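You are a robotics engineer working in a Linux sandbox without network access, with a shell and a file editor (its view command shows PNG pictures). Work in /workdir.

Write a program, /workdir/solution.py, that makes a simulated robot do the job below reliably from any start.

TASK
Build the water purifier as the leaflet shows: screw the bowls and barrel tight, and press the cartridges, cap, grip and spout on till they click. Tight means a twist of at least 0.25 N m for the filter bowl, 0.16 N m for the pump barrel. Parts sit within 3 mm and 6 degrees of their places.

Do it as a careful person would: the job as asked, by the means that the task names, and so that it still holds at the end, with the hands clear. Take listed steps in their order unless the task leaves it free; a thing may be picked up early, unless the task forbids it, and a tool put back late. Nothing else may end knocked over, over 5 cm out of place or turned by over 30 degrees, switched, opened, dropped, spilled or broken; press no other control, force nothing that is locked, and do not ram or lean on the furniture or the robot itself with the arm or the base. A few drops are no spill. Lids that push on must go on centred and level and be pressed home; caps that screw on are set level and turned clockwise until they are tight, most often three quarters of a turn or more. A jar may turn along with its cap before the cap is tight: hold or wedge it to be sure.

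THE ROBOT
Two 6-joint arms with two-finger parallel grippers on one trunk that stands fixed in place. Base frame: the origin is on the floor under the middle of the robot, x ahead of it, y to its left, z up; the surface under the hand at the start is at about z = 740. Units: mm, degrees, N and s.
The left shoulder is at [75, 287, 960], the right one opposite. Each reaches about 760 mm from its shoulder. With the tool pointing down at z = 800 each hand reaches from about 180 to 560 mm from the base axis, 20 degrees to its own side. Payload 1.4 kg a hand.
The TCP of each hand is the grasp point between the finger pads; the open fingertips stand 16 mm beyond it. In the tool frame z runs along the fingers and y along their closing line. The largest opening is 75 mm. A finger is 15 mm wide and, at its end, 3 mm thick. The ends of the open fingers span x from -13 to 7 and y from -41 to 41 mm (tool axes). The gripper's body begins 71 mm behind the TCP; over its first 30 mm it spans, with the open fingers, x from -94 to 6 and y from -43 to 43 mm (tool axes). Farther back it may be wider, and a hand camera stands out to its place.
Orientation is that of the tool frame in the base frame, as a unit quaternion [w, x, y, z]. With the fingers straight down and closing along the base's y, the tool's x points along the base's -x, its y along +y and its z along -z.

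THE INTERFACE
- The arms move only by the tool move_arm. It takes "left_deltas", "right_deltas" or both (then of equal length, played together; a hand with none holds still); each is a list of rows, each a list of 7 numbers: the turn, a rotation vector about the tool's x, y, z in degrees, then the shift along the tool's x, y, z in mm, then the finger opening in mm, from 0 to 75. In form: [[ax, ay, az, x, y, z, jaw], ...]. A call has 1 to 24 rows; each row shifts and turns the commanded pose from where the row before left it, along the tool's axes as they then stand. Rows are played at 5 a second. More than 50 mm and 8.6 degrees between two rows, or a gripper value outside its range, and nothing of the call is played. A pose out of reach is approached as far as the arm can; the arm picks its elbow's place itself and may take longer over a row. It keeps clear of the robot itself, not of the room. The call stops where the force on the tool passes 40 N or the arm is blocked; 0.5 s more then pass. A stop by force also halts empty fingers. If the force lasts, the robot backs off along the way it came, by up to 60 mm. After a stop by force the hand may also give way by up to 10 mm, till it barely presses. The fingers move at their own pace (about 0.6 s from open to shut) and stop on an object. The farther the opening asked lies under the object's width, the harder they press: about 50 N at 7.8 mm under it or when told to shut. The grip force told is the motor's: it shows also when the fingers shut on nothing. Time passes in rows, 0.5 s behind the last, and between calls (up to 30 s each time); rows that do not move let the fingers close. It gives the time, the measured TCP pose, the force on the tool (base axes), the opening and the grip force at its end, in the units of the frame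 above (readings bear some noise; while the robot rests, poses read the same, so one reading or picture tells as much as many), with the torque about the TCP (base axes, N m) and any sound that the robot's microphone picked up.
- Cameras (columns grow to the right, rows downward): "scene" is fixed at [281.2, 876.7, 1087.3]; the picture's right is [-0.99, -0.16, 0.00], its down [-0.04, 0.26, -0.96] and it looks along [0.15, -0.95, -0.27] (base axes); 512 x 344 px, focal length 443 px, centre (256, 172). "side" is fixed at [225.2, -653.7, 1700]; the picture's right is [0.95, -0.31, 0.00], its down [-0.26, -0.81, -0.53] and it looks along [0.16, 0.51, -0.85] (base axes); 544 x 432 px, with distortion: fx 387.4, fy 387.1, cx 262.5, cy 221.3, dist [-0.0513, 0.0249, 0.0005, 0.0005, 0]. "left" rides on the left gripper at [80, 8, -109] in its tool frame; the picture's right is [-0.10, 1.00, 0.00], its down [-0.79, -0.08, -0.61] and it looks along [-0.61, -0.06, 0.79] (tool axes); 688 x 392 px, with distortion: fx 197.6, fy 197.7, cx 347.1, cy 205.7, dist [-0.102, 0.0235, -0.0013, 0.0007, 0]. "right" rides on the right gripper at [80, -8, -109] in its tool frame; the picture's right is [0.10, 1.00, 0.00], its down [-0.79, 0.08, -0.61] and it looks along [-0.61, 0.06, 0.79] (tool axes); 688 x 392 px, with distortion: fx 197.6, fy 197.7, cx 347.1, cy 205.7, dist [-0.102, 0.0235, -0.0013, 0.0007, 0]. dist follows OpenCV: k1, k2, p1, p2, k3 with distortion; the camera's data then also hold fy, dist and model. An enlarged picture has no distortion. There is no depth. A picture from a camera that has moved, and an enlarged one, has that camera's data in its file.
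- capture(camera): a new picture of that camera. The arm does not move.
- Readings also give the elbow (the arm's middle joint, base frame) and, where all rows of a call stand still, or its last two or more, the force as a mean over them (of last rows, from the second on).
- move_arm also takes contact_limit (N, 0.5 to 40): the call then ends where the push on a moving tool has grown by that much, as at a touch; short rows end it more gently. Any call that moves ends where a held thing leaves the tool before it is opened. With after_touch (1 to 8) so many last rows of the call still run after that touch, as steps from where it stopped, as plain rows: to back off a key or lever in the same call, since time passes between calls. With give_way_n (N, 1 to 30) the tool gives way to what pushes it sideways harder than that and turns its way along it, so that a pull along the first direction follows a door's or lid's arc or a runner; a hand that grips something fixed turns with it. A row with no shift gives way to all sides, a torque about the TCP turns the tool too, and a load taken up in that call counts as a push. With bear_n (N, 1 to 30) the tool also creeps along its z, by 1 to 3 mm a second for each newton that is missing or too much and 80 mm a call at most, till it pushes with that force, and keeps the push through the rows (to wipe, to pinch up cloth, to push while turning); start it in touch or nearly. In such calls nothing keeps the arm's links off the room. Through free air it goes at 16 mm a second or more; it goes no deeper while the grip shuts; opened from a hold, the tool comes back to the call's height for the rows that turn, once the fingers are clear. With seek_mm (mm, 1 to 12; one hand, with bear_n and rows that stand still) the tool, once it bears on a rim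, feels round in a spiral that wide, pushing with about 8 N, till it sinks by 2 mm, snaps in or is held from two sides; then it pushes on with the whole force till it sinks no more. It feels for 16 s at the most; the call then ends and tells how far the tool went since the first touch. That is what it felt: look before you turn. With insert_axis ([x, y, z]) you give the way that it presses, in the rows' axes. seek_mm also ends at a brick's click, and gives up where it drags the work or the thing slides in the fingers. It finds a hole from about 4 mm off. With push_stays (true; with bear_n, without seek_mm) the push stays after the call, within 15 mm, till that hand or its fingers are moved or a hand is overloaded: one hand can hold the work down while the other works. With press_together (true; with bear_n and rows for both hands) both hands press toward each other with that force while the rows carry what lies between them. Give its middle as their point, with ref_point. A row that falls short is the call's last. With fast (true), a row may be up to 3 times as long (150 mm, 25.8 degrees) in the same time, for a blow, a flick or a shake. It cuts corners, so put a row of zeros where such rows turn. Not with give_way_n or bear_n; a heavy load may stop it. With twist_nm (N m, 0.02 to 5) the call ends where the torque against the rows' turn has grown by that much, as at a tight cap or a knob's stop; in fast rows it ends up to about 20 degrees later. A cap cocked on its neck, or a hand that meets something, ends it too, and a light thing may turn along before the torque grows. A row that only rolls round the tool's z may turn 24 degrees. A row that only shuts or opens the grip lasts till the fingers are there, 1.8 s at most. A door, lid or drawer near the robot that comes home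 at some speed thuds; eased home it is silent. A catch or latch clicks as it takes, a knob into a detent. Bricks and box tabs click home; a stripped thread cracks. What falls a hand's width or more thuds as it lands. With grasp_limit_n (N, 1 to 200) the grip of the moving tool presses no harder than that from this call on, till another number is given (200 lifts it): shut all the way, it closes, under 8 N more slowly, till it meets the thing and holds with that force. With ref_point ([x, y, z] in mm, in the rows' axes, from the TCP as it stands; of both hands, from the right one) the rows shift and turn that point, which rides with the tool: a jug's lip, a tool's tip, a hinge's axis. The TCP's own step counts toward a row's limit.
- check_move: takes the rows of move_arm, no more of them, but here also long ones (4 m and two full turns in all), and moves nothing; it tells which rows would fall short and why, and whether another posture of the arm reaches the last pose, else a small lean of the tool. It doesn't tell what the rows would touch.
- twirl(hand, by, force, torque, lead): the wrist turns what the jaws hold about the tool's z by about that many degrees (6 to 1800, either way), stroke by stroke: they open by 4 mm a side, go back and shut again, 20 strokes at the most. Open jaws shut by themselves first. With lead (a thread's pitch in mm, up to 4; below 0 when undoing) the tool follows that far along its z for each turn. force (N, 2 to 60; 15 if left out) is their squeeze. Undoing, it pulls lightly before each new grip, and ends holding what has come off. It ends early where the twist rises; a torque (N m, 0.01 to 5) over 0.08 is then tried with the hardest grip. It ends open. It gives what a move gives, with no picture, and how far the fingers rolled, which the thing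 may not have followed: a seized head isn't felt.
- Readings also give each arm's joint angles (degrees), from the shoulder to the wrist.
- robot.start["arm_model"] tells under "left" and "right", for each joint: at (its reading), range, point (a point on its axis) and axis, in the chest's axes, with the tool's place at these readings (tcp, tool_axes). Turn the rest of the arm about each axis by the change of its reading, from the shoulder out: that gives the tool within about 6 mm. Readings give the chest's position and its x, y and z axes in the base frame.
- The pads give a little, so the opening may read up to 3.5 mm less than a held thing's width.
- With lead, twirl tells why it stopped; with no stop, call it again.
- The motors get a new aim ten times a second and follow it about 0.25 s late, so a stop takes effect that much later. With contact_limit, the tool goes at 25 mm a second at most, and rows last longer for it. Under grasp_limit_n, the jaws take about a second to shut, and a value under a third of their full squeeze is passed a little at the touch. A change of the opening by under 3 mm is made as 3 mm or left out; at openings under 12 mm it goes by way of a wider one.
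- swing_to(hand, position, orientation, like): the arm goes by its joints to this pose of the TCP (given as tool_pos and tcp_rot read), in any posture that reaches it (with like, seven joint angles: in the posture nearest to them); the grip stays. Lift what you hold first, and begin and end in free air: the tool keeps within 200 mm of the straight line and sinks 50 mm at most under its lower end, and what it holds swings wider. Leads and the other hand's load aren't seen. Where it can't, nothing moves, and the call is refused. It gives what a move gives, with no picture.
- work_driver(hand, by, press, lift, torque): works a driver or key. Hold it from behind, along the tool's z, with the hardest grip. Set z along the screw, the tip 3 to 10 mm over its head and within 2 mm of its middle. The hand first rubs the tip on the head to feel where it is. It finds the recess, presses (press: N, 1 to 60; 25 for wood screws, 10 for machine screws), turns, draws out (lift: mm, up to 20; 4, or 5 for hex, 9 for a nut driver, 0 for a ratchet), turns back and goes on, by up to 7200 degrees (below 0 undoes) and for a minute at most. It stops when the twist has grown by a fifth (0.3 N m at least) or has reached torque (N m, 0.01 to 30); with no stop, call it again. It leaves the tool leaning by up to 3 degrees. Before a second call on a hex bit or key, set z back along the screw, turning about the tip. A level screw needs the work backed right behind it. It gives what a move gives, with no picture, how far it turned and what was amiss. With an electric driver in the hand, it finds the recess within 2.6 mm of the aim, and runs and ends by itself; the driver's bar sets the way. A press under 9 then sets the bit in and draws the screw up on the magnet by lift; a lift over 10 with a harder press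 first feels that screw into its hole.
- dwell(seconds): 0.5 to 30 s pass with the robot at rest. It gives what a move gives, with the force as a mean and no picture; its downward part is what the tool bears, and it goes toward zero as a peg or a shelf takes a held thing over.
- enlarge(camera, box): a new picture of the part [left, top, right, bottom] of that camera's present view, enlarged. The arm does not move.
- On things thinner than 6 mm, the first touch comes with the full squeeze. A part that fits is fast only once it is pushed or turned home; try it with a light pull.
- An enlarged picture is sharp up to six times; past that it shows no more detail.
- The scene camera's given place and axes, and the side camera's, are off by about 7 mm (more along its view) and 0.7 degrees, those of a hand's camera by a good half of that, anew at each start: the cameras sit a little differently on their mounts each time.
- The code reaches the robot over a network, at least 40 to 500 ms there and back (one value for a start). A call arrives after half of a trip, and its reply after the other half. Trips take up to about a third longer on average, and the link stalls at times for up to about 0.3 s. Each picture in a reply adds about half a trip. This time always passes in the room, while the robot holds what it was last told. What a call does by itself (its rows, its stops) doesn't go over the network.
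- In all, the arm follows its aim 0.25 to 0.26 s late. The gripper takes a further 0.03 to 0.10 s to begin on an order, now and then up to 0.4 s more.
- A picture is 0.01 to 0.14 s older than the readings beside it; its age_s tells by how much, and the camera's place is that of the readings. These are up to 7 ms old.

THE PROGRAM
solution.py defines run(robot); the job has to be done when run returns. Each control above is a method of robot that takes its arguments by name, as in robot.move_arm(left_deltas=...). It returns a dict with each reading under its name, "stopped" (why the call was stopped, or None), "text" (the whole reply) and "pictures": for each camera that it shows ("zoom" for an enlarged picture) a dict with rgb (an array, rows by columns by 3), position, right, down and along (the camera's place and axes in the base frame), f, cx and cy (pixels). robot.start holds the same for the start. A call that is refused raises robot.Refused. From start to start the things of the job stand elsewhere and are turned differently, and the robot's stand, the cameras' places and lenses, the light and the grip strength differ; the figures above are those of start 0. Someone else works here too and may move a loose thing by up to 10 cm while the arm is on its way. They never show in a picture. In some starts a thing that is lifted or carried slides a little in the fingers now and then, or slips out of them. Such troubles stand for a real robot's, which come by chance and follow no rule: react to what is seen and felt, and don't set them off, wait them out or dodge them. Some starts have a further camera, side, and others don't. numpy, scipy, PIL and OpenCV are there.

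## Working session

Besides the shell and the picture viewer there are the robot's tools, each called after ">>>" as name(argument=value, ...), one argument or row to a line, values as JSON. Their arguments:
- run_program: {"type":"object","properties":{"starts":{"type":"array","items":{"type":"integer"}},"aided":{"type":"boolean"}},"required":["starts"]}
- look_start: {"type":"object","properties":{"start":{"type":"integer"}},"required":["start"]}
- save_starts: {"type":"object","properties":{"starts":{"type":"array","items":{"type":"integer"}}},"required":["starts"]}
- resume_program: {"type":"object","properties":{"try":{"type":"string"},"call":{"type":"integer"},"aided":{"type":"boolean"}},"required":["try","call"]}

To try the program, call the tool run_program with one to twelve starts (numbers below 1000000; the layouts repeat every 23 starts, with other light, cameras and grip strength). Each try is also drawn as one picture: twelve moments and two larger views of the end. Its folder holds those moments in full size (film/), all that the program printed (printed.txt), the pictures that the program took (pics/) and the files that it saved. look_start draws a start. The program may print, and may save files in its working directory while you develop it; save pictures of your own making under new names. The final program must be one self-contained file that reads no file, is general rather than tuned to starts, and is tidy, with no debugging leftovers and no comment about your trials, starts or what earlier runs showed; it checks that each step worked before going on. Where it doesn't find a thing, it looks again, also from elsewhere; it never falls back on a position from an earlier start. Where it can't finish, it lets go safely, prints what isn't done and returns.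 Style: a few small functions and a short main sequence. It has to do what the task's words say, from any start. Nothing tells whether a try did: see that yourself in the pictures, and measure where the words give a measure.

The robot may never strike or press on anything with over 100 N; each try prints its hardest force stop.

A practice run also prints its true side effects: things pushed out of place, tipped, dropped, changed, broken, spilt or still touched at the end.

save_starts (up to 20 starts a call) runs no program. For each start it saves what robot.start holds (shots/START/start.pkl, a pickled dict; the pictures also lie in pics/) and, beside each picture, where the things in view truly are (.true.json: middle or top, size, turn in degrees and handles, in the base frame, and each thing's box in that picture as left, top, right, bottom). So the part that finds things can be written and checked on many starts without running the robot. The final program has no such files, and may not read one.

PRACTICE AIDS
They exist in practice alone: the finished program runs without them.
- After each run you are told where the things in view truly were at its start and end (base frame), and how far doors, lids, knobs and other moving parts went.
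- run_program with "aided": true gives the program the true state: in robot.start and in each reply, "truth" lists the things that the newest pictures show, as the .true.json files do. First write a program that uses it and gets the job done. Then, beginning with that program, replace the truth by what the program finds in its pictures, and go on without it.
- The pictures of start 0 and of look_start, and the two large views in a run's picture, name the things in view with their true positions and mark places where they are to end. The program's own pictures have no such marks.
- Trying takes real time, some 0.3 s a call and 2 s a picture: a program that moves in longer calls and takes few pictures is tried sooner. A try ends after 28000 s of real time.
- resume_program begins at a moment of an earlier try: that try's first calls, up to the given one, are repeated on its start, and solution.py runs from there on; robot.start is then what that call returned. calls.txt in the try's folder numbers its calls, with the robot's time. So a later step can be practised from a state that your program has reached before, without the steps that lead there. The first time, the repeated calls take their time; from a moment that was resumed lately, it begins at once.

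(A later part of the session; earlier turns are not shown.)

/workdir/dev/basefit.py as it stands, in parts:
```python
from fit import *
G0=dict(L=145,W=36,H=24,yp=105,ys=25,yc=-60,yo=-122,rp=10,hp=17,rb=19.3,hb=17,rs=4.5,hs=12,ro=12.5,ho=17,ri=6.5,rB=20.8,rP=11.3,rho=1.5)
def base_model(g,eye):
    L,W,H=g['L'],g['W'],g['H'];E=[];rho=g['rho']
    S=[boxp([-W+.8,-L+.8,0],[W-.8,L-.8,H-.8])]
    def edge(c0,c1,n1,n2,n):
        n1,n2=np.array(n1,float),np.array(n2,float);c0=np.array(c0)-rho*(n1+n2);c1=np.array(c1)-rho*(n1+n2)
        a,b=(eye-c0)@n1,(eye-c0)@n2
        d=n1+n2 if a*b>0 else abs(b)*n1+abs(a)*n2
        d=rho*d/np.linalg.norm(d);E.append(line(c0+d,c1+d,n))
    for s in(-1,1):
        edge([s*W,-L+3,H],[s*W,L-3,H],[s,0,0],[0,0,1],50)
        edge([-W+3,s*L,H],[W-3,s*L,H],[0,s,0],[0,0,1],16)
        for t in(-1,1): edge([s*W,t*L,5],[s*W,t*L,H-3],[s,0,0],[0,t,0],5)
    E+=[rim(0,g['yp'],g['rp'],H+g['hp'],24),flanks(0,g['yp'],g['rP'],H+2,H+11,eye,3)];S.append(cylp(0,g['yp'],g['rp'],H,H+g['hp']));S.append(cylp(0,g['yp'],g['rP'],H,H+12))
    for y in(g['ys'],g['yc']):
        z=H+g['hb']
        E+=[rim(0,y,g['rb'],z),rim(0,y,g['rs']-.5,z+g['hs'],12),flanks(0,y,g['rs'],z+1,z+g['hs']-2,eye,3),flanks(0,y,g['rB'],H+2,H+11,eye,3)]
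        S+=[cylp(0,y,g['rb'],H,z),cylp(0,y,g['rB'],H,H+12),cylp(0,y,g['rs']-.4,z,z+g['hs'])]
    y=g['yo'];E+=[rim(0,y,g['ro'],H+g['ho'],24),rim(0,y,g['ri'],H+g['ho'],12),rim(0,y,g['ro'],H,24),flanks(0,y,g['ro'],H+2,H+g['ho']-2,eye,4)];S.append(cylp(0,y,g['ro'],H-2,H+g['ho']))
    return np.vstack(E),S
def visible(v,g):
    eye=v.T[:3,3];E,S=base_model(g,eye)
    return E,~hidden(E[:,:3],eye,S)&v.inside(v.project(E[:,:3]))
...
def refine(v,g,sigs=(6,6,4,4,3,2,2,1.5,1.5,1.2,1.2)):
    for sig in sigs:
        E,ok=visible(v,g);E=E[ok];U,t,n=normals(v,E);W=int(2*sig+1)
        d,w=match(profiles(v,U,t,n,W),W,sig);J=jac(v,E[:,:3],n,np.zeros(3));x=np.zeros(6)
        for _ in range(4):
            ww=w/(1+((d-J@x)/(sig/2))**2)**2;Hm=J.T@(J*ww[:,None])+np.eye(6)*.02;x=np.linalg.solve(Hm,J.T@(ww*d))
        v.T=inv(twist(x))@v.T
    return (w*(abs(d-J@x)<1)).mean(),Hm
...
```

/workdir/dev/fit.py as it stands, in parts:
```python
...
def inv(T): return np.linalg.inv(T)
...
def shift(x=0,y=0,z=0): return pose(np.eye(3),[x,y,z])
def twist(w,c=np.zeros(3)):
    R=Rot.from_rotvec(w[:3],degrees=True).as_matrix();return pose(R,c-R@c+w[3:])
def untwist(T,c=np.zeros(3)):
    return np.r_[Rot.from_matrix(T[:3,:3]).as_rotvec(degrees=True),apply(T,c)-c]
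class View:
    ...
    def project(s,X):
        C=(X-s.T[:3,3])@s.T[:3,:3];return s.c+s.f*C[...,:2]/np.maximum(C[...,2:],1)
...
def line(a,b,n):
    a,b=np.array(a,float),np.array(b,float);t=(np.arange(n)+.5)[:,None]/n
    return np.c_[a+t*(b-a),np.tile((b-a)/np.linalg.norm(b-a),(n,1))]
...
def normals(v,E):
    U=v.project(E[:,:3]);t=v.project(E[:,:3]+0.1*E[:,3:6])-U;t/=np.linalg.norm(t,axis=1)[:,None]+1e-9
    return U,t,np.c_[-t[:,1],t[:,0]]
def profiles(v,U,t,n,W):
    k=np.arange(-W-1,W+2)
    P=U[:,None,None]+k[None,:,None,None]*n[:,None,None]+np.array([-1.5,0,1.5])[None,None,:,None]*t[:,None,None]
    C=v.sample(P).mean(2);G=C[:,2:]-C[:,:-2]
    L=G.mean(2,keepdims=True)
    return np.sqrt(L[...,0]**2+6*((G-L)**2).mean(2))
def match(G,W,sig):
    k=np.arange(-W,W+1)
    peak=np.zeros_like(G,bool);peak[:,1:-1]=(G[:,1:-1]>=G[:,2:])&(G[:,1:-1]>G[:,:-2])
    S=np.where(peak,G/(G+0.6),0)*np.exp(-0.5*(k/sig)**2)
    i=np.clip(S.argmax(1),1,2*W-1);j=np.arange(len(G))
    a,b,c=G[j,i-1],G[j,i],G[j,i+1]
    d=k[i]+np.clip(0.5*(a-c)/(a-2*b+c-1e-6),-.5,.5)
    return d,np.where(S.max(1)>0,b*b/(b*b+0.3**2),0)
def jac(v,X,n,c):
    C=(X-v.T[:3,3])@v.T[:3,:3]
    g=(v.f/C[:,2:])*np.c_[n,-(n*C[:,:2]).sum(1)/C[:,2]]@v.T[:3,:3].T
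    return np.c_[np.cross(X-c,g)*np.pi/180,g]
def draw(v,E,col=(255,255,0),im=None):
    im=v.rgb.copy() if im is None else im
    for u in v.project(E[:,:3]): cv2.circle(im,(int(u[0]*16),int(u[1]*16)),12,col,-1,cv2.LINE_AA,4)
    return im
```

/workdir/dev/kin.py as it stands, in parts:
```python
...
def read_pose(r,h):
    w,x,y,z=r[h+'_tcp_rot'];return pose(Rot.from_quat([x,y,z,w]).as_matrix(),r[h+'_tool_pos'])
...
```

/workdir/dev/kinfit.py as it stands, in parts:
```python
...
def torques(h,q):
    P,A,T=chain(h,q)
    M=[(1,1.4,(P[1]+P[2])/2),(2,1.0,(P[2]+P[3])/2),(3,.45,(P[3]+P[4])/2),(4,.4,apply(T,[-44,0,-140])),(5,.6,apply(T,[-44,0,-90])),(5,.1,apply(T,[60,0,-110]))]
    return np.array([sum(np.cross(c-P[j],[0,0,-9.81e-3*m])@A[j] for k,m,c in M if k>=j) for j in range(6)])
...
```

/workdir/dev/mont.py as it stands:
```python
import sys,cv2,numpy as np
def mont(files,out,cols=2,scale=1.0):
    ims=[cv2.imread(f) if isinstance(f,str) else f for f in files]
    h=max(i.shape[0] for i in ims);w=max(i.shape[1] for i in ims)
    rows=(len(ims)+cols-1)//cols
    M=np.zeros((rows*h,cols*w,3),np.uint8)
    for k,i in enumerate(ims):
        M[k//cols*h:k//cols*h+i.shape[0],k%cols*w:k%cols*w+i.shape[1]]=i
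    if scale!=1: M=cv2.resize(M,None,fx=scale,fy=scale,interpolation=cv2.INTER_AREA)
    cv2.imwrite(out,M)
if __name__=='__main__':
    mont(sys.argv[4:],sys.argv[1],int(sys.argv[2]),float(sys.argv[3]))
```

```bash
cd /workdir/dev; cat > /tmp/a.py <<'EOF'
import sys;sys.path.insert(0,'/workdir/dev')
from kinfit import *
res,g=pickle.load(open('/workdir/tmp/res2.pkl','rb'))
for s,h in((0,'left'),(10,'left'),(0,'right')):
    B,log=pickle.load(open(f'/workdir/runs/006_start{s}/log.pkl','rb'))
    O=shift(B[0]+20,B[1]+20,740);prev=None
    print(s,h)
    for i,e in enumerate(log):
        if e['h']!=h: continue
        Tr=read_pose(e['r'],h);q=ik(h,Tr);Tc=O@res[s,i][2];M=inv(Tr)@Tc
        Tt=O@res[s,i][1]@inv(M)
        np.set_printoptions(precision=1)
        print(i,round(res[s,i][0],2),q.round(0).astype(int),untwist(Tt@inv(Tr),Tr[:3,3]),untwist(inv(Tr)@Tt)[:3],'%.2f'%np.sqrt(np.linalg.inv(res[s,i][3])[1,1]),(q-ik(h,e['cmd'])),torques(h,q)[3:])
EOF
python3 /tmp/a.py
```

```text
0 left
0 0.91 [30 47 55 68 95 30] [ 2.4 -0.2 -0.5 10.5  0.3 -4.9] [-2.3 -0.3  1. ] 0.20 [ 0.2 -0.3  0.2  0.7 -0.3  0.5] [ 0.2 -0.  -0. ]
1 0.9 [45 18 89 59 98 70] [ 2.3 -1.8 -0.2 10.3  0.6 -6.9] [-1.1 -2.5  1. ] 0.16 [-0.1  0.6 -0.2  0.2 -0.7 -0.4] [ 0.3  0.  -0. ]
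2 0.86 [ 35  19  87  56  76 -37] [ 2.7  1.9 -0.2 22.   1.3  2.5] [ 1.1  3.1 -0.2] 0.32 [ 0.2 -0.8  0.9  0.2  0.5  0.2] [0.4 0.1 0. ]
3 0.94 [ 43  13 105  28 119  22] [ 2.2 -1.4  0.6 11.4  3.4 -3.7] [-2.3 -0.9  1. ] 0.16 [-0.2  0.8 -0.3  0.1 -0.4 -0.3] [ 0.8 -0.2  0. ]
4 0.87 [ 31   5 105  36 113  28] [ 2.2 -1.   0.5 10.3  2.2 -5.1] [-1.9 -1.1  1. ] 0.16 [ 0.1  0.7  0.7 -0.6  0.4 -0.5] [ 0.8 -0.2  0. ]
5 0.93 [ 32  28 101  11  82  38] [ 2.4 -1.1  1.  11.   0.5 -8.5] [-2.4 -1.3  0.8] 0.17 [-0.1 -0.4  1.   0.3  0.6 -0.3] [ 0.9  0.1 -0. ]
6 0.86 [ 17  15 112  23  49 -48] [ 2.4 -0.3  0.5 12.1 -1.1 -8.6] [-1.   2.3  0.4] 0.19 [ 0.2  1.  -0.7 -0.1  0.5  0.3] [ 0.7  0.3 -0. ]
7 0.84 [ 26   6 107  39  65   5] [  2.1  -1.5   0.3  12.5   1.7 -12.4] [-2.4 -0.2  1.1] 0.15 [-0.2  0.8  0.6 -0.5 -0.5 -0.6] [ 0.6  0.2 -0. ]
8 0.91 [ 42  14 106  38 111  41] [ 2.3 -1.6  0.2 11.   2.6 -4.3] [-2.  -1.7  0.9] 0.16 [-0.1 -0.7  0.9  0.3 -0.5 -0.6] [ 0.5 -0.1  0. ]
9 0.85 [ 38  15 100  49  85 -80] [ 2.  -1.9 -0.2 13.4  0.4 -6.3] [-0.6  2.5  1. ] 0.28 [ 0.2 -0.3  0.6 -0.4  0.2  0.2] [ 0.4 -0.   0. ]
10 0.95 [ 42  32  86  31 103  20] [ 2.3 -1.4  0.5 11.5  2.4 -5.5] [-2.5 -0.6  1. ] 0.16 [-0.2 -1.2  1.2 -0.1 -0.3 -0.4] [ 0.7 -0.1 -0. ]
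11 0.93 [ 49   9 101  33 113  -3] [ 2.  -1.6  0.8 12.2  2.8 -3.8] [-2.4  0.2  1. ] 0.20 [-0.1  0.2 -0.4 -0.5 -0.5  0.2] [ 0.8 -0.2  0. ]
12 0.87 [ 32   3 130   1  96   5] [ 2.1 -1.1  0.9 11.1  1.7 -5.9] [-2.3 -0.1  1.1] 0.16 [ 0.1  0.8 -0.6  0.2  0.4 -0.4] [ 1.1 -0.   0. ]
13 0.93 [ 46  12 108  26 119  49] [ 2.1 -1.5  0.6 11.1  2.  -4. ] [-1.6 -1.9  1. ] 0.16 [-0.2 -1.   1.1 -0.7 -0.7 -0.5] [ 0.8 -0.2 -0. ]
14 0.88 [23 29 66 83 93 46] [ 2.4  1.9 -0.9 20.2  0.8 -0.4] [-2.9  0.9  1.1] 0.22 [ 0.2 -0.8  0.7 -0.5  0.7  0.3] [-0.  0.  0.]
15 0.89 [ 41  23  88  51 100  24] [ 2.3 -1.5 -0.2 10.4  1.4 -5.7] [-2.4 -0.9  1.1] 0.16 [ 0.1  1.  -0.6  0.2 -0.4  0.6] [ 0.4 -0.1  0. ]
10 left
0 0.88 [ 51  19  84  55 108  38] [  4.2   1.9  -1.3  10.5  15.5 -10.9] [-2.8  2.6  2.9] 0.16 [-0.  -0.5  0.4  0.4 -0.5 -0.1] [ 0.5 -0.1 -0. ]
1 0.68 [25 31 82 27 67 16] [  2.7   6.4  -0.7  21.8  11.3 -16.8] [-1.1  6.4 -2.5] 0.23 [-0.4 -0.8  1.  -0.2  0.5  0.3] [ 0.9  0.2 -0. ]
2 0.91 [ 48  51  47  51 113  35] [  4.6   2.5  -1.    9.8  13.3 -14.2] [-2.7  3.   3.4] 0.19 [ 0.2 -1.   0.8 -0.5 -0.5 -0.1] [ 0.7 -0.2 -0. ]Traceback (most recent call last):
  File "/tmp/a.py", line 13, in <module>
    print(i,round(res[s,i][0],2),q.round(0).astype(int),untwist(Tt@inv(Tr),Tr[:3,3]),untwist(inv(Tr)@Tt)[:3],'%.2f'%np.sqrt(np.linalg.inv(res[s,i][3])[1,1]),(q-ik(h,e['cmd'])),torques(h,q)[3:])
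                                                                                                                                          ~~~~~~~~^^^
IndexError: tuple index out of range
```

```bash
cd /workdir/dev; cat > /tmp/a.py <<'EOF'
import sys;sys.path.insert(0,'/workdir/dev')
from kinfit import *
import matplotlib; matplotlib.use('Agg'); import matplotlib.pyplot as plt
EOF
python3 /tmp/a.py 2>&1 | tail -1
cat > /tmp/a.py <<'EOF'
import sys;sys.path.insert(0,'/workdir/dev')
from kinfit import *
res,g=pickle.load(open('/workdir/tmp/res2.pkl','rb'))
np.set_printoptions(precision=1)
for s,h in((10,'left'),(5,'right'),(1,'left'),(0,'right')):
    B,log=pickle.load(open(f'/workdir/runs/006_start{s}/log.pkl','rb'))
    O=shift(B[0]+20,B[1]+20,740);D=[]
    for i,e in enumerate(log):
        if e['h']!=h or res[s,i][0]<.7: continue
        Tr=read_pose(e['r'],h);q=ik(h,Tr);Tc=O@res[s,i][2];M=inv(Tr)@Tc
        D.append((i,q,M,O@res[s,i][1]))
    def dqs(x): return np.array([ik(h,shift(*x[6:9])@T@inv(M@twist(x[:6])))-q for i,q,M,T in D])
    def f(x):
        d=dqs(x);return np.r_[((d-np.median(d,0))/.15).ravel(),x[:3]/.4,x[3:6]/4,x[6:9]/.5]
    x=least_squares(f,np.zeros(9),loss='cauchy').x
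    print(s,h,x)
    rows=[(torques(h,q)[3],i,q,d) for (i,q,M,T),d in zip(D,dqs(x))]
    for t,i,q,d in sorted(rows,key=lambda r:r[0]): print('%2d'%i,q.round(0).astype(int),d,np.array2string(torques(h,q)[1:],precision=2))
EOF
python3 /tmp/a.py
```

```text
ModuleNotFoundError: No module named 'matplotlib'Traceback (most recent call last):
  File "/tmp/a.py", line 15, in <module>
    x=least_squares(f,np.zeros(9),loss='cauchy').x
      ~~~~~~~~~~~~~^^^^^^^^^^^^^^^^^^^^^^^^^^^^^
    return func(*args, **kwargs)
    vector_fun = VectorFunction(
        fun_wrapped,
    ...<6 lines>...
        workers=workers
    )
    self._update_fun()
    ~~~~~~~~~~~~~~~~^^
    self.f = self.fun_wrapped(xp_copy(self.x))
             ~~~~~~~~~~~~~~~~^^^^^^^^^^^^^^^^^
    return np.atleast_1d(self.fun(x))
                         ~~~~~~~~^^^
    return self.f(x, *self.args, **self.kwargs)
           ~~~~~~^^^^^^^^^^^^^^^^^^^^^^^^^^^^^^
  File "/tmp/a.py", line 14, in f
    d=dqs(x);return np.r_[((d-np.median(d,0))/.15).ravel(),x[:3]/.4,x[3:6]/4,x[6:9]/.5]
  File "/tmp/a.py", line 12, in dqs
    def dqs(x): return np.array([ik(h,shift(*x[6:9])@T@inv(M@twist(x[:6])))-q for i,q,M,T in D])
                                 ~~~~~~~~~~~~~~~~~~~~~~~~~~~~~~~~~~~~~~~~~~^~
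TypeError: unsupported operand type(s) for -: 'NoneType' and 'float'
```

```bash
cd /workdir/dev; python3 - <<'EOF'
s=open('/tmp/a.py').read()
s=s.replace("        D.append((i,q,M,O@res[s,i][1]))","        if q[2]>35 and abs(untwist(O@res[s,i][1]@inv(Tc),Tc[:3,3])[3:]).max()<50: D.append((i,q,M,O@res[s,i][1]))")
open('/tmp/a.py','w').write(s)
EOF
python3 /tmp/a.py
```

```text
10 left [  0.1   0.7   0.2  -0.9  -3.3   1.8 -18.5  -0.    0.2]
10 [ 44  19  88  55 102  33] [ 0.   0.3 -0.   3.5  0.1 -1.9] [ 8.2   5.47  0.41 -0.07 -0.  ]
13 [ 59  49  39  73 113  77] [ 0.   0.2  1.   2.6  0.8 -1.8] [11.7   5.36  0.49 -0.14 -0.02]
 0 [ 51  19  84  55 108  38] [-0.1 -0.2  1.2  2.5  0.1 -2.2] [ 8.35  5.57  0.5  -0.12 -0.  ]
 4 [ 52  25  91  41 119  48] [ 0.1  0.2  0.8  2.6  0.4 -2. ] [ 9.03  5.49  0.53 -0.21  0.  ]
11 [37 42 71 43 99 29] [-0.1  0.3  0.1  3.4  0.1 -2. ] [11.17  5.59  0.57 -0.04 -0.01]
 9 [45 38 77 35 81 -4] [-0.8  0.3  1.2  2.5  0.1 -2.7] [10.83  5.67  0.69  0.07 -0.01]
 2 [ 48  51  47  51 113  35] [ 0.   0.2  0.6  3.1 -0.  -2.1] [12.3   5.77  0.73 -0.16 -0.  ]
12 [ 55  30  84  33 119  36] [ 0.2  0.3  0.8  2.8  0.1 -2.2] [ 9.93  5.77  0.77 -0.2   0.  ]
 5 [ 47  17  98  33 110  47] [ 0.2  0.   1.2  2.3  0.3 -2.1] [ 8.23  5.75  0.77 -0.12 -0.02]
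14 [ 49  28  94  24 116  33] [ 0.1  0.2  1.   2.5  0.1 -2.2] [ 9.51  5.6   0.78 -0.18  0.  ]
 8 [ 45  38  83  15 117  26] [-0.3  0.2  0.9  2.6 -0.1 -2.3] [11.03  5.81  0.98 -0.17 -0.  ]
15 [ 38  24  89  26  83 -57] [-0.7  0.6  1.   2.7 -0.4 -2.4] [ 9.41  6.    0.99 -0.    0.05]
 7 [43 27 86 18 83 55] [-0.6  0.2  0.6  3.5  0.1 -2.2] [ 9.96  6.16  1.15  0.1  -0.07]Traceback (most recent call last):
  File "/tmp/a.py", line 15, in <module>
    x=least_squares(f,np.zeros(9),loss='cauchy').x
      ~~~~~~~~~~~~~^^^^^^^^^^^^^^^^^^^^^^^^^^^^^
    return func(*args, **kwargs)
    vector_fun = VectorFunction(
        fun_wrapped,
    ...<6 lines>...
        workers=workers
    )
    self._update_fun()
    ~~~~~~~~~~~~~~~~^^
    self.f = self.fun_wrapped(xp_copy(self.x))
             ~~~~~~~~~~~~~~~~^^^^^^^^^^^^^^^^^
    return np.atleast_1d(self.fun(x))
                         ~~~~~~~~^^^
    return self.f(x, *self.args, **self.kwargs)
           ~~~~~~^^^^^^^^^^^^^^^^^^^^^^^^^^^^^^
  File "/tmp/a.py", line 14, in f
    d=dqs(x);return np.r_[((d-np.median(d,0))/.15).ravel(),x[:3]/.4,x[3:6]/4,x[6:9]/.5]
  File "/tmp/a.py", line 12, in dqs
    def dqs(x): return np.array([ik(h,shift(*x[6:9])@T@inv(M@twist(x[:6])))-q for i,q,M,T in D])
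                                 ~~~~~~~~~~~~~~~~~~~~~~~~~~~~~~~~~~~~~~~~~~^~
TypeError: unsupported operand type(s) for -: 'NoneType' and 'float'
```

```bash
cd /workdir/dev; cat > /tmp/a.py <<'EOF'
import sys;sys.path.insert(0,'/workdir/dev')
from kinfit import *
res,g=pickle.load(open('/workdir/tmp/res2.pkl','rb'))
np.set_printoptions(precision=1)
for s in (0,1,5,10):
    B,log=pickle.load(open(f'/workdir/runs/006_start{s}/log.pkl','rb'))
    O=shift(B[0]+20,B[1]+20,740);D=[]
    for i,e in enumerate(log):
        h=e['h']
        if res[s,i][0]<.7: continue
        Tr=read_pose(e['r'],h);q=ik(h,Tr);Tc=O@res[s,i][2];M=inv(Tr)@Tc
        if abs(untwist(O@res[s,i][1]@inv(Tc),Tc[:3,3])[3:]).max()<50: D.append((i,h,q,M,res[s,i][1],np.linalg.cholesky(res[s,i][3]).T,torques(h,q)))
    N=len(D)
    def f(x,raw=False):
        out=[];o=[]
        for k,(i,h,q,M,T,Lc,tau) in enumerate(D):
            a=x[3+15*(h=='right'):][:15];dq=a[:6].copy();dq[3:]+=x[33+3*k:][:3];dq[1:4]+=a[12:15]*(tau[1:4]-[9,5.5,.7])
            r=untwist(T@inv(inv(O@shift(*x[:3]))@fk(h,q+dq)@M@twist(a[6:12])))
            out.append(Lc@r/1.5);o.append(r)
        if raw: return np.array(o)
        p=x[33:].reshape(-1,3)/[.15,.15,.15];p=np.sign(p)*np.sqrt(2*np.log1p(p*p))
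        return np.r_[np.ravel(out),x[:3]/[30,30,1],x[3:33]/np.tile([2]*6+[.4]*3+[4]*3+[.1,.1,.5],2),p.ravel()]
    x=least_squares(f,np.zeros(33+3*N),max_nfev=25).x
    print(s,x[:3],f(x,True).std(0),'\n',np.array2string(x[3:33].reshape(2,15),precision=2))
    P=x[33:].reshape(-1,3)
    for k in sorted(range(N),key=lambda k:(D[k][1],D[k][6][3])):
        if abs(P[k]).max()>.35: print('   ',D[k][0],D[k][1],D[k][2].round().astype(int),P[k],np.array2string(D[k][6][3:],precision=2))
EOF
time python3 /tmp/a.py
```

```text
0 [-6.3  1.2  0.5] [0.2 1.  0.1 0.8 0.4 0.6] 
 [[ 0.56  0.85 -0.46 -0.14  2.84 -0.45  0.09  0.   -0.02  0.96 -1.62  1.5  -0.05  0.11  0.16]
 [ 0.69  0.18  0.39 -1.9   1.31  1.17 -0.12  0.27  0.23  1.73  5.2  -4.87  0.03 -0.08 -0.16]]
    14 left [23 29 66 83 93 46] [-0.1 -0.5 -0. ] [-0.01  0.05  0.  ]
    0 left [30 47 55 68 95 30] [ 0.  -0.5 -0.1] [ 0.17 -0.01 -0.  ]
    27 right [ 9 37 62 71 84 22] [-0.   0.4  0.4] [ 0.18  0.1  -0.02]
1 [-15.7  -1.6   0.7] [0.3 1.1 0.2 0.8 0.6 0.5] 
 [[-0.9   1.19 -1.08  3.6  -1.24 -2.89 -0.06  0.    0.15 -0.06  0.27  8.97 -0.05  0.2   0.46]
 [ 0.48 -0.67  1.51 -1.35  0.17  0.33 -0.4   0.3   0.31 -1.41  6.13  1.41  0.06  0.1  -0.27]]
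    13 left [32 27 71 65 87 53] [ 0.1  0.  -0.4] [ 0.38  0.11 -0.03]
    14 left [50 28 86 46 99 25] [ 0.4 -0.  -0.2] [ 0.43 -0.05 -0.  ]
    7 left [ 21  18 115   7  80  37] [-0.  -0.6 -0.2] [ 0.96  0.12 -0.05]
    25 right [21 50 41 80 83 23] [0.1 0.5 0.5] [ 0.18  0.11 -0.02]
    20 right [ 49  44  47  62 105  28] [ 0.  -0.4  0. ] [ 0.63 -0.1  -0.  ]
    29 right [ 46  12 120   7  95 -17] [-0.  -0.6 -0.2] [ 0.94 -0.06  0.03]
5 [-17.3   0.5   3.6] [0.2 1.  0.2 0.9 0.9 1. ] 
 [[ 0.78 -0.37  1.35 -0.84  0.35 -2.03  0.12 -0.23 -0.17  3.34  6.06 -8.02  0.03  0.15 -0.5 ]
 [-0.91  0.77 -0.78  3.44 -1.54  1.73  0.36 -0.04  0.01  1.27  2.41 -0.79 -0.03  0.07  0.42]]
    0 left [35 58 35 77 95 29] [ 0.2 -0.4  0.2] [ 0.21 -0.   -0.  ]
    2 left [ 52  32  68  66 100  33] [-0.   0.   0.4] [ 0.32 -0.05  0.  ]
    9 left [26 39 74 51 74  8] [-0.1  0.2  0.5] [ 0.34  0.17 -0.03]
    4 left [54 54 45 58 95 13] [ 0.2 -0.4  0. ] [ 0.52 -0.02 -0.  ]
    3 left [20 27 89 25 67 15] [-0.1  0.4  0.3] [ 0.88  0.21 -0.05]
    15 left [ 27  -1 143 -18  68 -16] [ 0.  -0.2 -0.5] [1.21 0.11 0.  ]
    25 right [16 56 38 82 88 10] [ 0.4 -0.  -0.1] [-0.01  0.04 -0.01]
    18 right [  0   5 114  40  61 -51] [-0.   0.6  0.1] [ 0.5   0.21 -0.  ]
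10 [-10.5  -0.2   1.7] [0.3 0.9 0.2 0.7 0.7 0.8] 
 [[-0.79  1.78 -1.34  3.54  0.64 -2.32  0.1  -0.1   0.05  0.03 -0.68  0.29 -0.02 -0.16 -0.04]
 [ 0.07 -0.32  0.97 -1.49 -0.25  0.05 -0.28 -0.09 -0.11  1.17  2.54 -0.59  0.1   0.   -0.14]]
    6 left [38 52 34 78 94 10] [ 0.1 -1.1 -0.1] [ 0.37 -0.02  0.  ]
    11 left [37 42 71 43 99 29] [-0.6 -0.4 -0.2] [ 0.57 -0.04 -0.01]
    9 left [45 38 77 35 81 -4] [0.2 1.  0.3] [ 0.69  0.07 -0.01]
    2 left [ 48  51  47  51 113  35] [-0.3 -0.6 -0.2] [ 0.73 -0.16 -0.  ]
    12 left [ 55  30  84  33 119  36] [ 0.1 -0.4 -0.1] [ 0.77 -0.2   0.  ]
    5 left [ 47  17  98  33 110  47] [ 0.1 -0.4  0.1] [ 0.77 -0.12 -0.02]
    14 left [ 49  28  94  24 116  33] [-0.  -0.4 -0. ] [ 0.78 -0.18  0.  ]
    7 left [43 27 86 18 83 55] [0.7 0.1 0.1] [ 1.15  0.1  -0.07]
    23 right [ 8 36 71 58 88 -3] [-0.1  0.4  0.2] [ 0.32  0.02 -0.  ]
    24 right [ 8 25 86 48 87 -7] [0.1 0.4 0.3] [ 0.46  0.02 -0.  ]
    31 right [ -6   8 101  47  67  -9] [-0.1  0.4  0.3] [ 0.53  0.2  -0.03]
real	0m43.903s
user	0m50.884s
sys	0m0.230s
```

```bash
cd /workdir/dev; python3 - <<'EOF'
s=open('basefit.py').read()
s=s.replace("G0=dict(L=145,W=36,H=24,yp=105,ys=25,yc=-60,yo=-122,rp=10,hp=17,rb=19.3,hb=17,rs=4.5,hs=12,ro=12.5,ho=17,ri=6.5,rB=20.8,rP=11.3,rho=1.5)",
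"G0=dict(L=145,W=36,H=24,yp=105,ys=25,yc=-60,yo=-125,rp=9.5,hp=14,rb=19,hb=18,rs=5,hs=10.5,ro=12,ho=18,ri=6,rB=20.5,rP=10.9,rho=2.3,tw=12,tl=165,th=3,bz=1.,bw=36)")
s=s.replace("        for t in(-1,1): edge(","        E+=[line([s*g['bw'],-L+3,g['bz']],[s*g['bw'],L-3,g['bz']],30),line([-g['tw']+1,s*g['tl'],g['th']],[g['tw']-1,s*g['tl'],g['th']],6)]+[line([t*g['tw'],s*(L+2),g['th']],[t*g['tw'],s*(g['tl']-1),g['th']],5) for t in(-1,1)]\n        for t in(-1,1): edge(")
open('basefit.py','w').write(s)
EOF
cat > kinfit2.py <<'EOF'
from basefit import *
from kinfit import torques
from scipy.optimize import least_squares
res,g=pickle.load(open('/workdir/tmp/res2.pkl','rb'));g=dict(G0)
DD={}
for s in (0,1,5,10):
    B,log=pickle.load(open(f'/workdir/runs/006_start{s}/log.pkl','rb'))
    O=shift(B[0]+10,B[1]+20,740);D=[]
    for i,e in enumerate(log):
        h=e['h'];v=View(e['zoom']);Tr=read_pose(e['r'],h);q=ik(h,Tr);M=inv(Tr)@v.T;v.T=res[s,i][1]
        D.append(dict(i=i,h=h,q=q,M=M,v=v,tau=torques(h,q),H=res[s,i][3] if len(res[s,i])>3 else np.eye(6)*1e-4))
    DD[s]=(O,D,np.zeros(33))
def pred(O,x,d):
    a=x[3+15*(d['h']=='right'):][:15];dq=a[:6].copy();dq[1:4]+=a[12:15]*(d['tau'][1:4]-[9,5.5,.7])
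    return inv(O@shift(*x[:3]))@fk(d['h'],d['q']+dq)@d['M']@twist(a[6:12])
def calib(O,D,x):
    def f(x,raw=False):
        o=np.array([untwist(d['v'].T@inv(pred(O,x,d))) for d in D])
        if raw: return o
        return np.r_[(o/[.2,.25,.15,.5,.5,.5]).ravel(),x[:3]/[30,30,1],x[3:33]/np.tile([2]*6+[.4]*3+[4]*3+[.1,.1,.5],2)]
    x=least_squares(f,x,loss='soft_l1').x;return x,f(x,True)
for it in range(2):
    V=[]
    for s,(O,D,x) in DD.items():
        x,r=calib(O,D,x);DD[s]=(O,D,x)
        for d in D:
            d['v'].T=pred(O,x,d);d['sc'],d['H']=refine(d['v'],g,(4,3,2,2,1.5,1.2,1.2));V.append(d['v'])
    names=[k for k in g if k not in('L',)]
    for sig in(3,2,2,1.5,1.2,1.2):
        Hg=np.eye(len(names))*.5;bg=np.zeros(len(names));st=[];sc=[]
        for v in V:
            E,ok=visible(v,g);E=E[ok];U,t,n=normals(v,E);W=int(2*sig+1)
            d,w=match(profiles(v,U,t,n,W),W,sig);J=jac(v,E[:,:3],n,np.zeros(3));sc.append((w*(abs(d)<1)).mean())
            K=np.array([((v.project(base_model({**g,k:g[k]+.01},v.T[:3,3])[0][ok,:3])-U)*n).sum(1)/.01 for k in names]).T
            w=w/(1+(d/(sig/2))**2)**2
            A=np.linalg.inv(J.T@(J*w[:,None]));Bm=J.T@(K*w[:,None]);b=J.T@(w*d)
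            Hg+=K.T@(K*w[:,None])-Bm.T@A@Bm;bg+=K.T@(w*d)-Bm.T@A@b;st.append((A,Bm,b))
        x=np.linalg.solve(Hg,bg)
        for k,dx in zip(names,x): g[k]+=dx
        for v,(A,Bm,b) in zip(V,st): v.T=inv(twist(A@(b-Bm@x)))@v.T
    print(np.mean(sc),{k:round(float(v),2) for k,v in g.items()})
for s,(O,D,x) in DD.items():
    x,r=calib(O,D,x);print(s,x[:3],r.std(0),'\n',x[3:].reshape(2,15))
    for d,e in zip(D,r):
        if abs(e[:3]).max()>.6 or abs(e[3:]).max()>2: print('   ',d['i'],d['h'],d['q'].round().astype(int),e,d['tau'][3:])
pickle.dump({s:(O,[{**d,'v':d['v'].T} for d in D],x) for s,(O,D,x) in DD.items()},open('/workdir/tmp/dd.pkl','wb'))
EOF
time python3 kinfit2.py
```

```text
0.84317577 {'L': 145.0, 'W': 36.27, 'H': 24.97, 'yp': 105.29, 'ys': 25.18, 'yc': -60.0, 'yo': -125.14, 'rp': 9.57, 'hp': 13.85, 'rb': 19.1, 'hb': 17.83, 'rs': 5.21, 'hs': 10.42, 'ro': 11.89, 'ho': 17.57, 'ri': 6.17, 'rB': 20.55, 'rP': 10.83, 'rho': 2.48, 'tw': 12.02, 'tl': 166.99, 'th': 2.25, 'bz': 0.66, 'bw': 36.4}
0.84562564 {'L': 145.0, 'W': 36.39, 'H': 24.88, 'yp': 105.36, 'ys': 25.19, 'yc': -60.03, 'yo': -125.19, 'rp': 9.59, 'hp': 13.76, 'rb': 19.12, 'hb': 17.76, 'rs': 5.23, 'hs': 10.39, 'ro': 11.92, 'ho': 17.52, 'ri': 6.23, 'rB': 20.57, 'rP': 10.84, 'rho': 2.75, 'tw': 12.03, 'tl': 167.14, 'th': 2.03, 'bz': 0.86, 'bw': 36.91}
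0 [3.1  0.63 0.81] [0.18 0.74 0.15 0.73 1.39 0.5 ] 
 [[ 0.5   0.49 -0.84  0.66  2.65 -0.51 -0.09 -0.03 -0.03  0.22 -4.46  2.06 -0.01  0.05  0.23]
 [ 0.6  -0.19  0.6  -1.93  1.46  1.1  -0.26  0.26  0.17  3.12  3.22 -6.21  0.06  0.11  0.  ]]
    0 left [30 47 55 68 95 30] [-0.06  0.79 -0.01 -0.36 -2.61  0.5 ] [ 0.17 -0.01 -0.  ]
    2 left [ 35  19  87  56  76 -37] [ 0.31  2.91 -0.07 -0.95  0.08  0.13] [0.39 0.08 0.  ]
    4 left [ 31   5 105  36 113  28] [-0.25 -0.11 -0.1  -0.33 -2.24  0.03] [ 0.78 -0.16  0.  ]
    7 left [ 26   6 107  39  65   5] [ 0.12 -0.13  0.17  1.63  2.12 -0.01] [ 0.62  0.24 -0.04]
    14 left [23 29 66 83 93 46] [-0.06  2.78  0.07 -0.13 -2.65  0.85] [-0.01  0.05  0.  ]
    21 right [31 20 90 45 82 36] [-0.24 -0.05 -0.41  0.37 -2.2  -0.34] [ 0.56  0.13 -0.03]
    27 right [ 9 37 62 71 84 22] [ 0.13 -0.12 -0.35  1.08 -3.12 -0.27] [ 0.18  0.1  -0.02]
    29 right [25 25 71 71 92  0] [ 0.15 -0.4   0.08 -1.04  2.19 -0.01] [ 0.25 -0.02  0.  ]
1 [-7.4  -1.72  2.19] [0.22 1.   0.17 1.02 1.31 0.81] 
 [[-0.58  0.83 -1.22  4.03 -1.12 -2.68 -0.28  0.06  0.12  0.6  -1.57  7.44 -0.03  0.03  0.1 ]
 [ 0.43 -0.88  1.83 -1.6   0.2   0.3  -0.54  0.21  0.15  0.86  7.01 -1.71  0.1   0.05 -0.29]]
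    0 left [30 42 60 61 98 28] [ 0.08  4.11  0.04 -0.78 -0.65  0.55] [ 0.36 -0.04 -0.  ]
    3 left [ 32   4 106  57  98  69] [-0.14 -0.19  0.1   2.11  0.5  -0.28] [ 0.33  0.01 -0.02]
    6 left [ 22   8 101  52  76 -37] [0.37 0.88 0.07 0.19 0.78 1.24] [0.42 0.08 0.  ]
    10 left [ 38  10 107  31  88  -1] [ 0.06 -0.21 -0.08  0.5   2.06 -0.43] [ 0.75  0.01 -0.  ]
    11 left [35 44 55 63 96 18] [ 0.19  3.25 -0.24 -1.53 -1.62 -0.03] [ 0.4  -0.03 -0.  ]
    13 left [32 27 71 65 87 53] [ 0.31  1.72 -0.18  0.44  0.07  0.79] [ 0.38  0.11 -0.03]
    24 right [ 36  46  55  58 107  38] [ 0.37  1.11 -0.19 -0.75 -2.8   0.47] [ 0.49 -0.11 -0.  ]
    25 right [21 50 41 80 83 23] [ 0.54 -0.28 -0.29  1.53 -2.47 -2.54] [ 0.18  0.11 -0.02]
    29 right [ 46  12 120   7  95 -17] [-0.48 -0.18  0.02 -1.86  3.48 -0.39] [ 0.94 -0.06  0.03]
5 [-9.81  2.08  5.31] [0.3  0.43 0.17 1.16 0.99 0.77] 
 [[ 0.75 -1.33  2.27 -1.03  0.33 -2.08 -0.03 -0.    0.03  1.19  5.13 -9.68  0.11 -0.   -0.26]
 [-0.63  0.34 -0.73  3.74 -1.31  1.92  0.27  0.06  0.08  1.39  1.48 -2.57  0.01  0.05  0.28]]
    0 left [35 58 35 77 95 29] [-0.81 -0.55 -0.02 -1.91 -0.19  1.06] [ 0.21 -0.   -0.  ]
    3 left [20 27 89 25 67 15] [-0.42  1.59  0.06  2.52 -0.09 -1.09] [ 0.88  0.21 -0.05]
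    4 left [54 54 45 58 95 13] [-0.1  -0.13 -0.04 -2.56 -1.59 -0.73] [ 0.52 -0.02 -0.  ]
    9 left [26 39 74 51 74  8] [-0.59 -0.57  0.21  3.44 -0.4  -1.59] [ 0.34  0.17 -0.03]
    15 left [ 27  -1 143 -18  68 -16] [ 0.74 -0.06 -0.05 -0.14 -1.09 -0.1 ] [1.21 0.11 0.  ]
    18 right [  0   5 114  40  61 -51] [-0.23 -0.16 -0.22  1.51 -2.52 -1.42] [ 0.5   0.21 -0.  ]
    26 right [ 15 -17 148  -6  92   2] [ 0.32 -0.3   0.43 -0.58  2.28  0.26] [ 1.25 -0.01 -0.  ]
    27 right [ 24  21  83  58 103  27] [ 0.08  1.32 -0.18 -0.39 -0.66  0.7 ] [ 0.41 -0.09  0.01]
10 [ 0.37 -1.12  2.42] [0.24 1.28 0.18 1.34 1.4  1.07] 
 [[-0.75  2.44 -2.79  4.65  0.37 -2.15 -0.21 -0.08  0.01  0.84 -1.14 -0.48 -0.08  0.01  0.66]
 [ 0.04 -0.12  0.81 -1.64 -0.    0.01 -0.56 -0.06 -0.08  1.36  2.85 -3.29  0.09  0.08 -0.11]]
    1 left [25 31 82 27 67 16] [ 0.15  4.51  0.08 -2.    0.39  0.97] [ 0.91  0.2  -0.05]
    2 left [ 48  51  47  51 113  35] [ 0.06  0.23 -0.21  0.21 -3.52  0.22] [ 0.73 -0.16 -0.  ]
    3 left [42 42 68 61 94 36] [ 0.67 -0.    0.04  0.6   1.4   0.57] [ 0.19  0.01 -0.  ]
    6 left [38 52 34 78 94 10] [-0.39  5.6  -0.53 -2.66 -3.22 -4.47] [ 0.37 -0.02  0.  ]
    7 left [43 27 86 18 83 55] [ 0.23  0.36 -0.04 -0.68  2.21 -0.11] [ 1.15  0.1  -0.07]
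    8 left [ 45  38  83  15 117  26] [-0.27 -0.05 -0.01  2.21 -0.31  0.68] [ 0.98 -0.17 -0.  ]
    9 left [45 38 77 35 81 -4] [ 0.06 -0.36 -0.3   3.18 -0.1  -1.46] [ 0.69  0.07 -0.01]
    11 left [37 42 71 43 99 29] [ 0.17  0.1  -0.02  0.06 -2.14  1.59] [ 0.57 -0.04 -0.01]
    13 left [ 59  49  39  73 113  77] [ 0.31  0.01  0.18  2.74  0.57 -0.15] [ 0.49 -0.14 -0.02]
    15 left [ 38  24  89  26  83 -57] [-0.21 -0.06  0.01  3.16  0.46 -0.01] [ 0.99 -0.    0.05]
    18 right [ 31  50  52  57 101  28] [ 0.15 -0.63 -0.   -0.65  1.15  0.04] [ 0.46 -0.06 -0.  ]
    23 right [ 8 36 71 58 88 -3] [ 0.13 -0.36 -0.18  1.09 -2.01 -0.06] [ 0.32  0.02 -0.  ]
real	1m15.548s
user	1m14.558s
sys	0m0.625s
```

```bash
cd /workdir/dev; cat > /tmp/a.py <<'EOF'
import sys;sys.path.insert(0,'/workdir/dev')
from basefit import *
from mont import mont
dd=pickle.load(open('/workdir/tmp/dd.pkl','rb'));g=dict(G0,H=25,tl=167,th=2);ims=[]
for s,i in((0,2),(0,14),(1,0),(10,1)):
    B,log=pickle.load(open(f'/workdir/runs/006_start{s}/log.pkl','rb'))
    v=View(log[i]['zoom'],dd[s][1][i]['v']);E,ok=visible(v,g);ims.append(draw(v,E[ok][::2])[...,::-1])
    print(s,i,log[i]['zoom']['age_s'],log[i]['zoom']['along'],log[i]['pic']['along'],dd[s][1][i]['sc'])
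mont(ims,'/workdir/tmp/m1.png',2)
EOF
python3 /tmp/a.py
```

```text
0 2 0.079 [ 0.18 -0.84 -0.51] [ 0.18 -0.84 -0.51] 0.81081396
0 14 0.079 [ 0.63  0.2  -0.75] [ 0.63  0.2  -0.75] 0.8115898
1 0 0.101 [ 0.83 -0.08 -0.56] [ 0.83 -0.08 -0.56] 0.76553404
10 1 0.026 [ 0.78 -0.6  -0.19] [ 0.78 -0.6  -0.19] 0.6257567
```

View /workdir/tmp/m1.png

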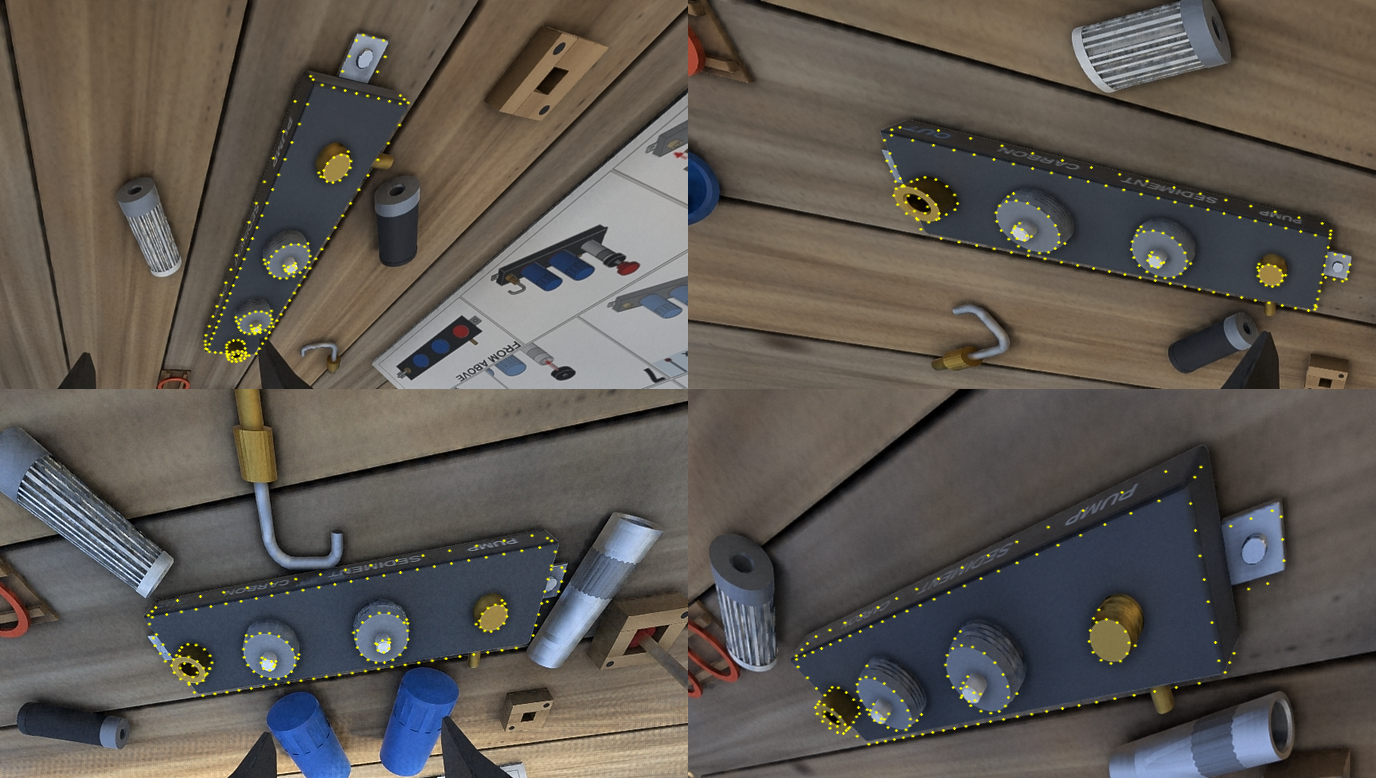

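```bash
cd /workdir/dev; python3 - <<'EOF'
s=open('basefit.py').read()
s=s.replace("H=24,","H=26,").replace("tl=165,th=3,bz=1.,bw=36","tl=167,th=2,bz=.8,bw=35.5")
s=s.replace("        d=n1+n2 if a*b>0 else abs(b)*n1+abs(a)*n2\n        d=rho*d/np.linalg.norm(d);","        d=-n1-n2 if a*b>0 else abs(b)*n1+abs(a)*n2\n        d=rho*d/np.linalg.norm(d);")
open('basefit.py','w').write(s)
s=open('kinfit2.py').read()
s=s.replace("g=dict(G0)","g=dict(G0);dd=pickle.load(open('/workdir/tmp/dd.pkl','rb'))").replace("v.T=res[s,i][1]","v.T=dd[s][1][i]['v']").replace("not in('L',)","not in('ys','yp','yo','bz')").replace("open('/workdir/tmp/dd.pkl','wb')","open('/workdir/tmp/dd2.pkl','wb')").replace(">2: print",">2.8: print")
open('kinfit2.py','w').write(s)
EOF
time python3 kinfit2.py
```

```text
0.8807329 {'L': 144.89, 'W': 37.13, 'H': 26.17, 'yp': 105.0, 'ys': 25.0, 'yc': -60.02, 'yo': -125.0, 'rp': 9.57, 'hp': 13.75, 'rb': 19.07, 'hb': 17.77, 'rs': 5.21, 'hs': 10.4, 'ro': 11.89, 'ho': 17.49, 'ri': 6.13, 'rB': 20.53, 'rP': 10.83, 'rho': 3.91, 'tw': 12.01, 'tl': 166.85, 'th': 3.33, 'bz': 0.8, 'bw': 35.36}
0.8844714 {'L': 144.89, 'W': 37.13, 'H': 26.19, 'yp': 105.0, 'ys': 25.0, 'yc': -60.01, 'yo': -125.0, 'rp': 9.57, 'hp': 13.76, 'rb': 19.07, 'hb': 17.78, 'rs': 5.22, 'hs': 10.39, 'ro': 11.88, 'ho': 17.5, 'ri': 6.19, 'rB': 20.53, 'rP': 10.83, 'rho': 3.91, 'tw': 12.01, 'tl': 166.86, 'th': 3.36, 'bz': 0.8, 'bw': 35.36}
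0 [2.5  1.13 0.48] [0.15 0.73 0.16 0.86 1.37 0.52] 
 [[ 0.52  0.35 -0.72  0.66  2.67 -0.47  0.01  0.04  0.03 -0.23 -3.73  2.24  0.    0.06  0.23]
 [ 0.65 -0.15  0.42 -1.75  1.44  1.15 -0.22  0.25  0.16  3.08  3.83 -5.93  0.06  0.11 -0.04]]
    2 left [ 35  19  87  56  76 -37] [ 0.31  2.79 -0.04 -0.89 -0.    0.  ] [0.39 0.08 0.  ]
    14 left [23 29 66 83 93 46] [-0.    2.45  0.12 -0.23 -2.65  1.29] [-0.01  0.05  0.  ]
    16 right [19 32 76 58 92 11] [ 0.12  1.33  0.01 -2.21  1.28  0.17] [ 0.29 -0.01 -0.  ]
    27 right [ 9 37 62 71 84 22] [-0.03 -0.46 -0.4   0.88 -2.97 -0.03] [ 0.18  0.1  -0.02]
1 [-7.45 -1.89  1.31] [0.19 0.8  0.15 0.99 1.39 0.64] 
 [[-0.56  0.84 -1.14  3.95 -1.17 -2.65 -0.22  0.15  0.21  0.28 -0.83  8.03 -0.02  0.01  0.26]
 [ 0.41 -0.93  1.84 -1.58  0.18  0.28 -0.49  0.2   0.15  0.74  7.05 -1.05  0.1   0.07 -0.22]]
    0 left [30 42 60 61 98 28] [ 0.07  3.13  0.07 -1.16 -0.49  0.78] [ 0.36 -0.04 -0.  ]
    6 left [ 22   8 101  52  76 -37] [ 0.19  0.72 -0.09  0.52  0.42  0.27] [0.42 0.08 0.  ]
    11 left [35 44 55 63 96 18] [ 0.16  2.7  -0.21 -1.82 -1.26  0.14] [ 0.4  -0.03 -0.  ]
    13 left [32 27 71 65 87 53] [ 0.31  1.49 -0.15  0.3   0.09  0.92] [ 0.38  0.11 -0.03]
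    24 right [ 36  46  55  58 107  38] [ 0.36  0.81 -0.16 -0.85 -2.75  0.43] [ 0.49 -0.11 -0.  ]
    25 right [21 50 41 80 83 23] [ 0.08 -0.4  -0.41  0.66 -4.02 -0.77] [ 0.18  0.11 -0.02]
    29 right [ 46  12 120   7  95 -17] [-0.43  0.02  0.01 -1.89  3.37 -0.29] [ 0.94 -0.06  0.03]
5 [-9.51  2.53  2.5 ] [0.27 0.38 0.18 1.04 1.08 0.65] 
 [[  0.58  -0.93   2.07  -1.08   0.23  -2.12  -0.08   0.     0.04   0.71   5.39 -10.22   0.09  -0.02  -0.35]
 [ -0.58   0.51  -0.72   3.55  -1.26   1.98   0.22   0.07   0.09   1.46   0.71  -2.01  -0.01   0.05   0.33]]
    0 left [35 58 35 77 95 29] [-0.66  1.47 -0.04 -3.41 -0.47  0.89] [ 0.21 -0.   -0.  ]
    13 left [ 34  18  97  24  83 -57] [ 0.72 -0.47  0.24 -0.63 -0.07 -0.69] [ 0.99 -0.01  0.05]
    15 left [ 27  -1 143 -18  68 -16] [ 0.73  0.19 -0.07 -0.2  -1.68 -0.12] [1.21 0.11 0.  ]
    27 right [ 24  21  83  58 103  27] [ 0.11  1.15 -0.16 -0.53 -0.58  0.54] [ 0.41 -0.09  0.01]
10 [-1.5  -0.45  0.58] [0.22 0.54 0.15 1.15 1.59 0.9 ] 
 [[-0.7   2.45 -2.38  4.14  0.41 -2.08 -0.12  0.03  0.09  0.78 -0.67 -2.47 -0.08  0.02  0.5 ]
 [ 0.1  -0.29  1.22 -1.82  0.03  0.07 -0.42 -0.01 -0.05  1.61  3.1  -3.15  0.12  0.06 -0.14]]
    2 left [ 48  51  47  51 113  35] [ 0.08  0.14 -0.26  0.16 -3.04  0.29] [ 0.73 -0.16 -0.  ]
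    6 left [38 52 34 78 94 10] [-0.5  -0.59 -0.24 -0.09 -3.16 -2.52] [ 0.37 -0.02  0.  ]
    9 left [45 38 77 35 81 -4] [ 0.39  0.05  0.    2.89  4.7  -2.32] [ 0.69  0.07 -0.01]
    13 left [ 59  49  39  73 113  77] [ 0.35 -0.03  0.21  3.19  1.85 -0.38] [ 0.49 -0.14 -0.02]
    17 right [21 37 65 61 83 29] [ 0.02 -0.76 -0.04  0.15 -0.5  -0.12] [ 0.38  0.11 -0.02]
    18 right [ 31  50  52  57 101  28] [ 0.34  1.09  0.06 -2.27  1.32  0.41] [ 0.46 -0.06 -0.  ]
    23 right [ 8 36 71 58 88 -3] [ 0.01 -0.75 -0.26  1.54 -1.97  0.11] [ 0.32  0.02 -0.  ]
    24 right [ 8 25 86 48 87 -7] [-0.01  2.3  -0.29 -0.86 -1.59 -0.49] [ 0.46  0.02 -0.  ]
    27 right [ 9 50 48 77 87  9] [ 0.09 -0.76  0.07 -1.07  0.32 -0.32] [ 0.02  0.04 -0.01]
real	1m9.374s
user	1m7.387s
sys	0m0.698s
```

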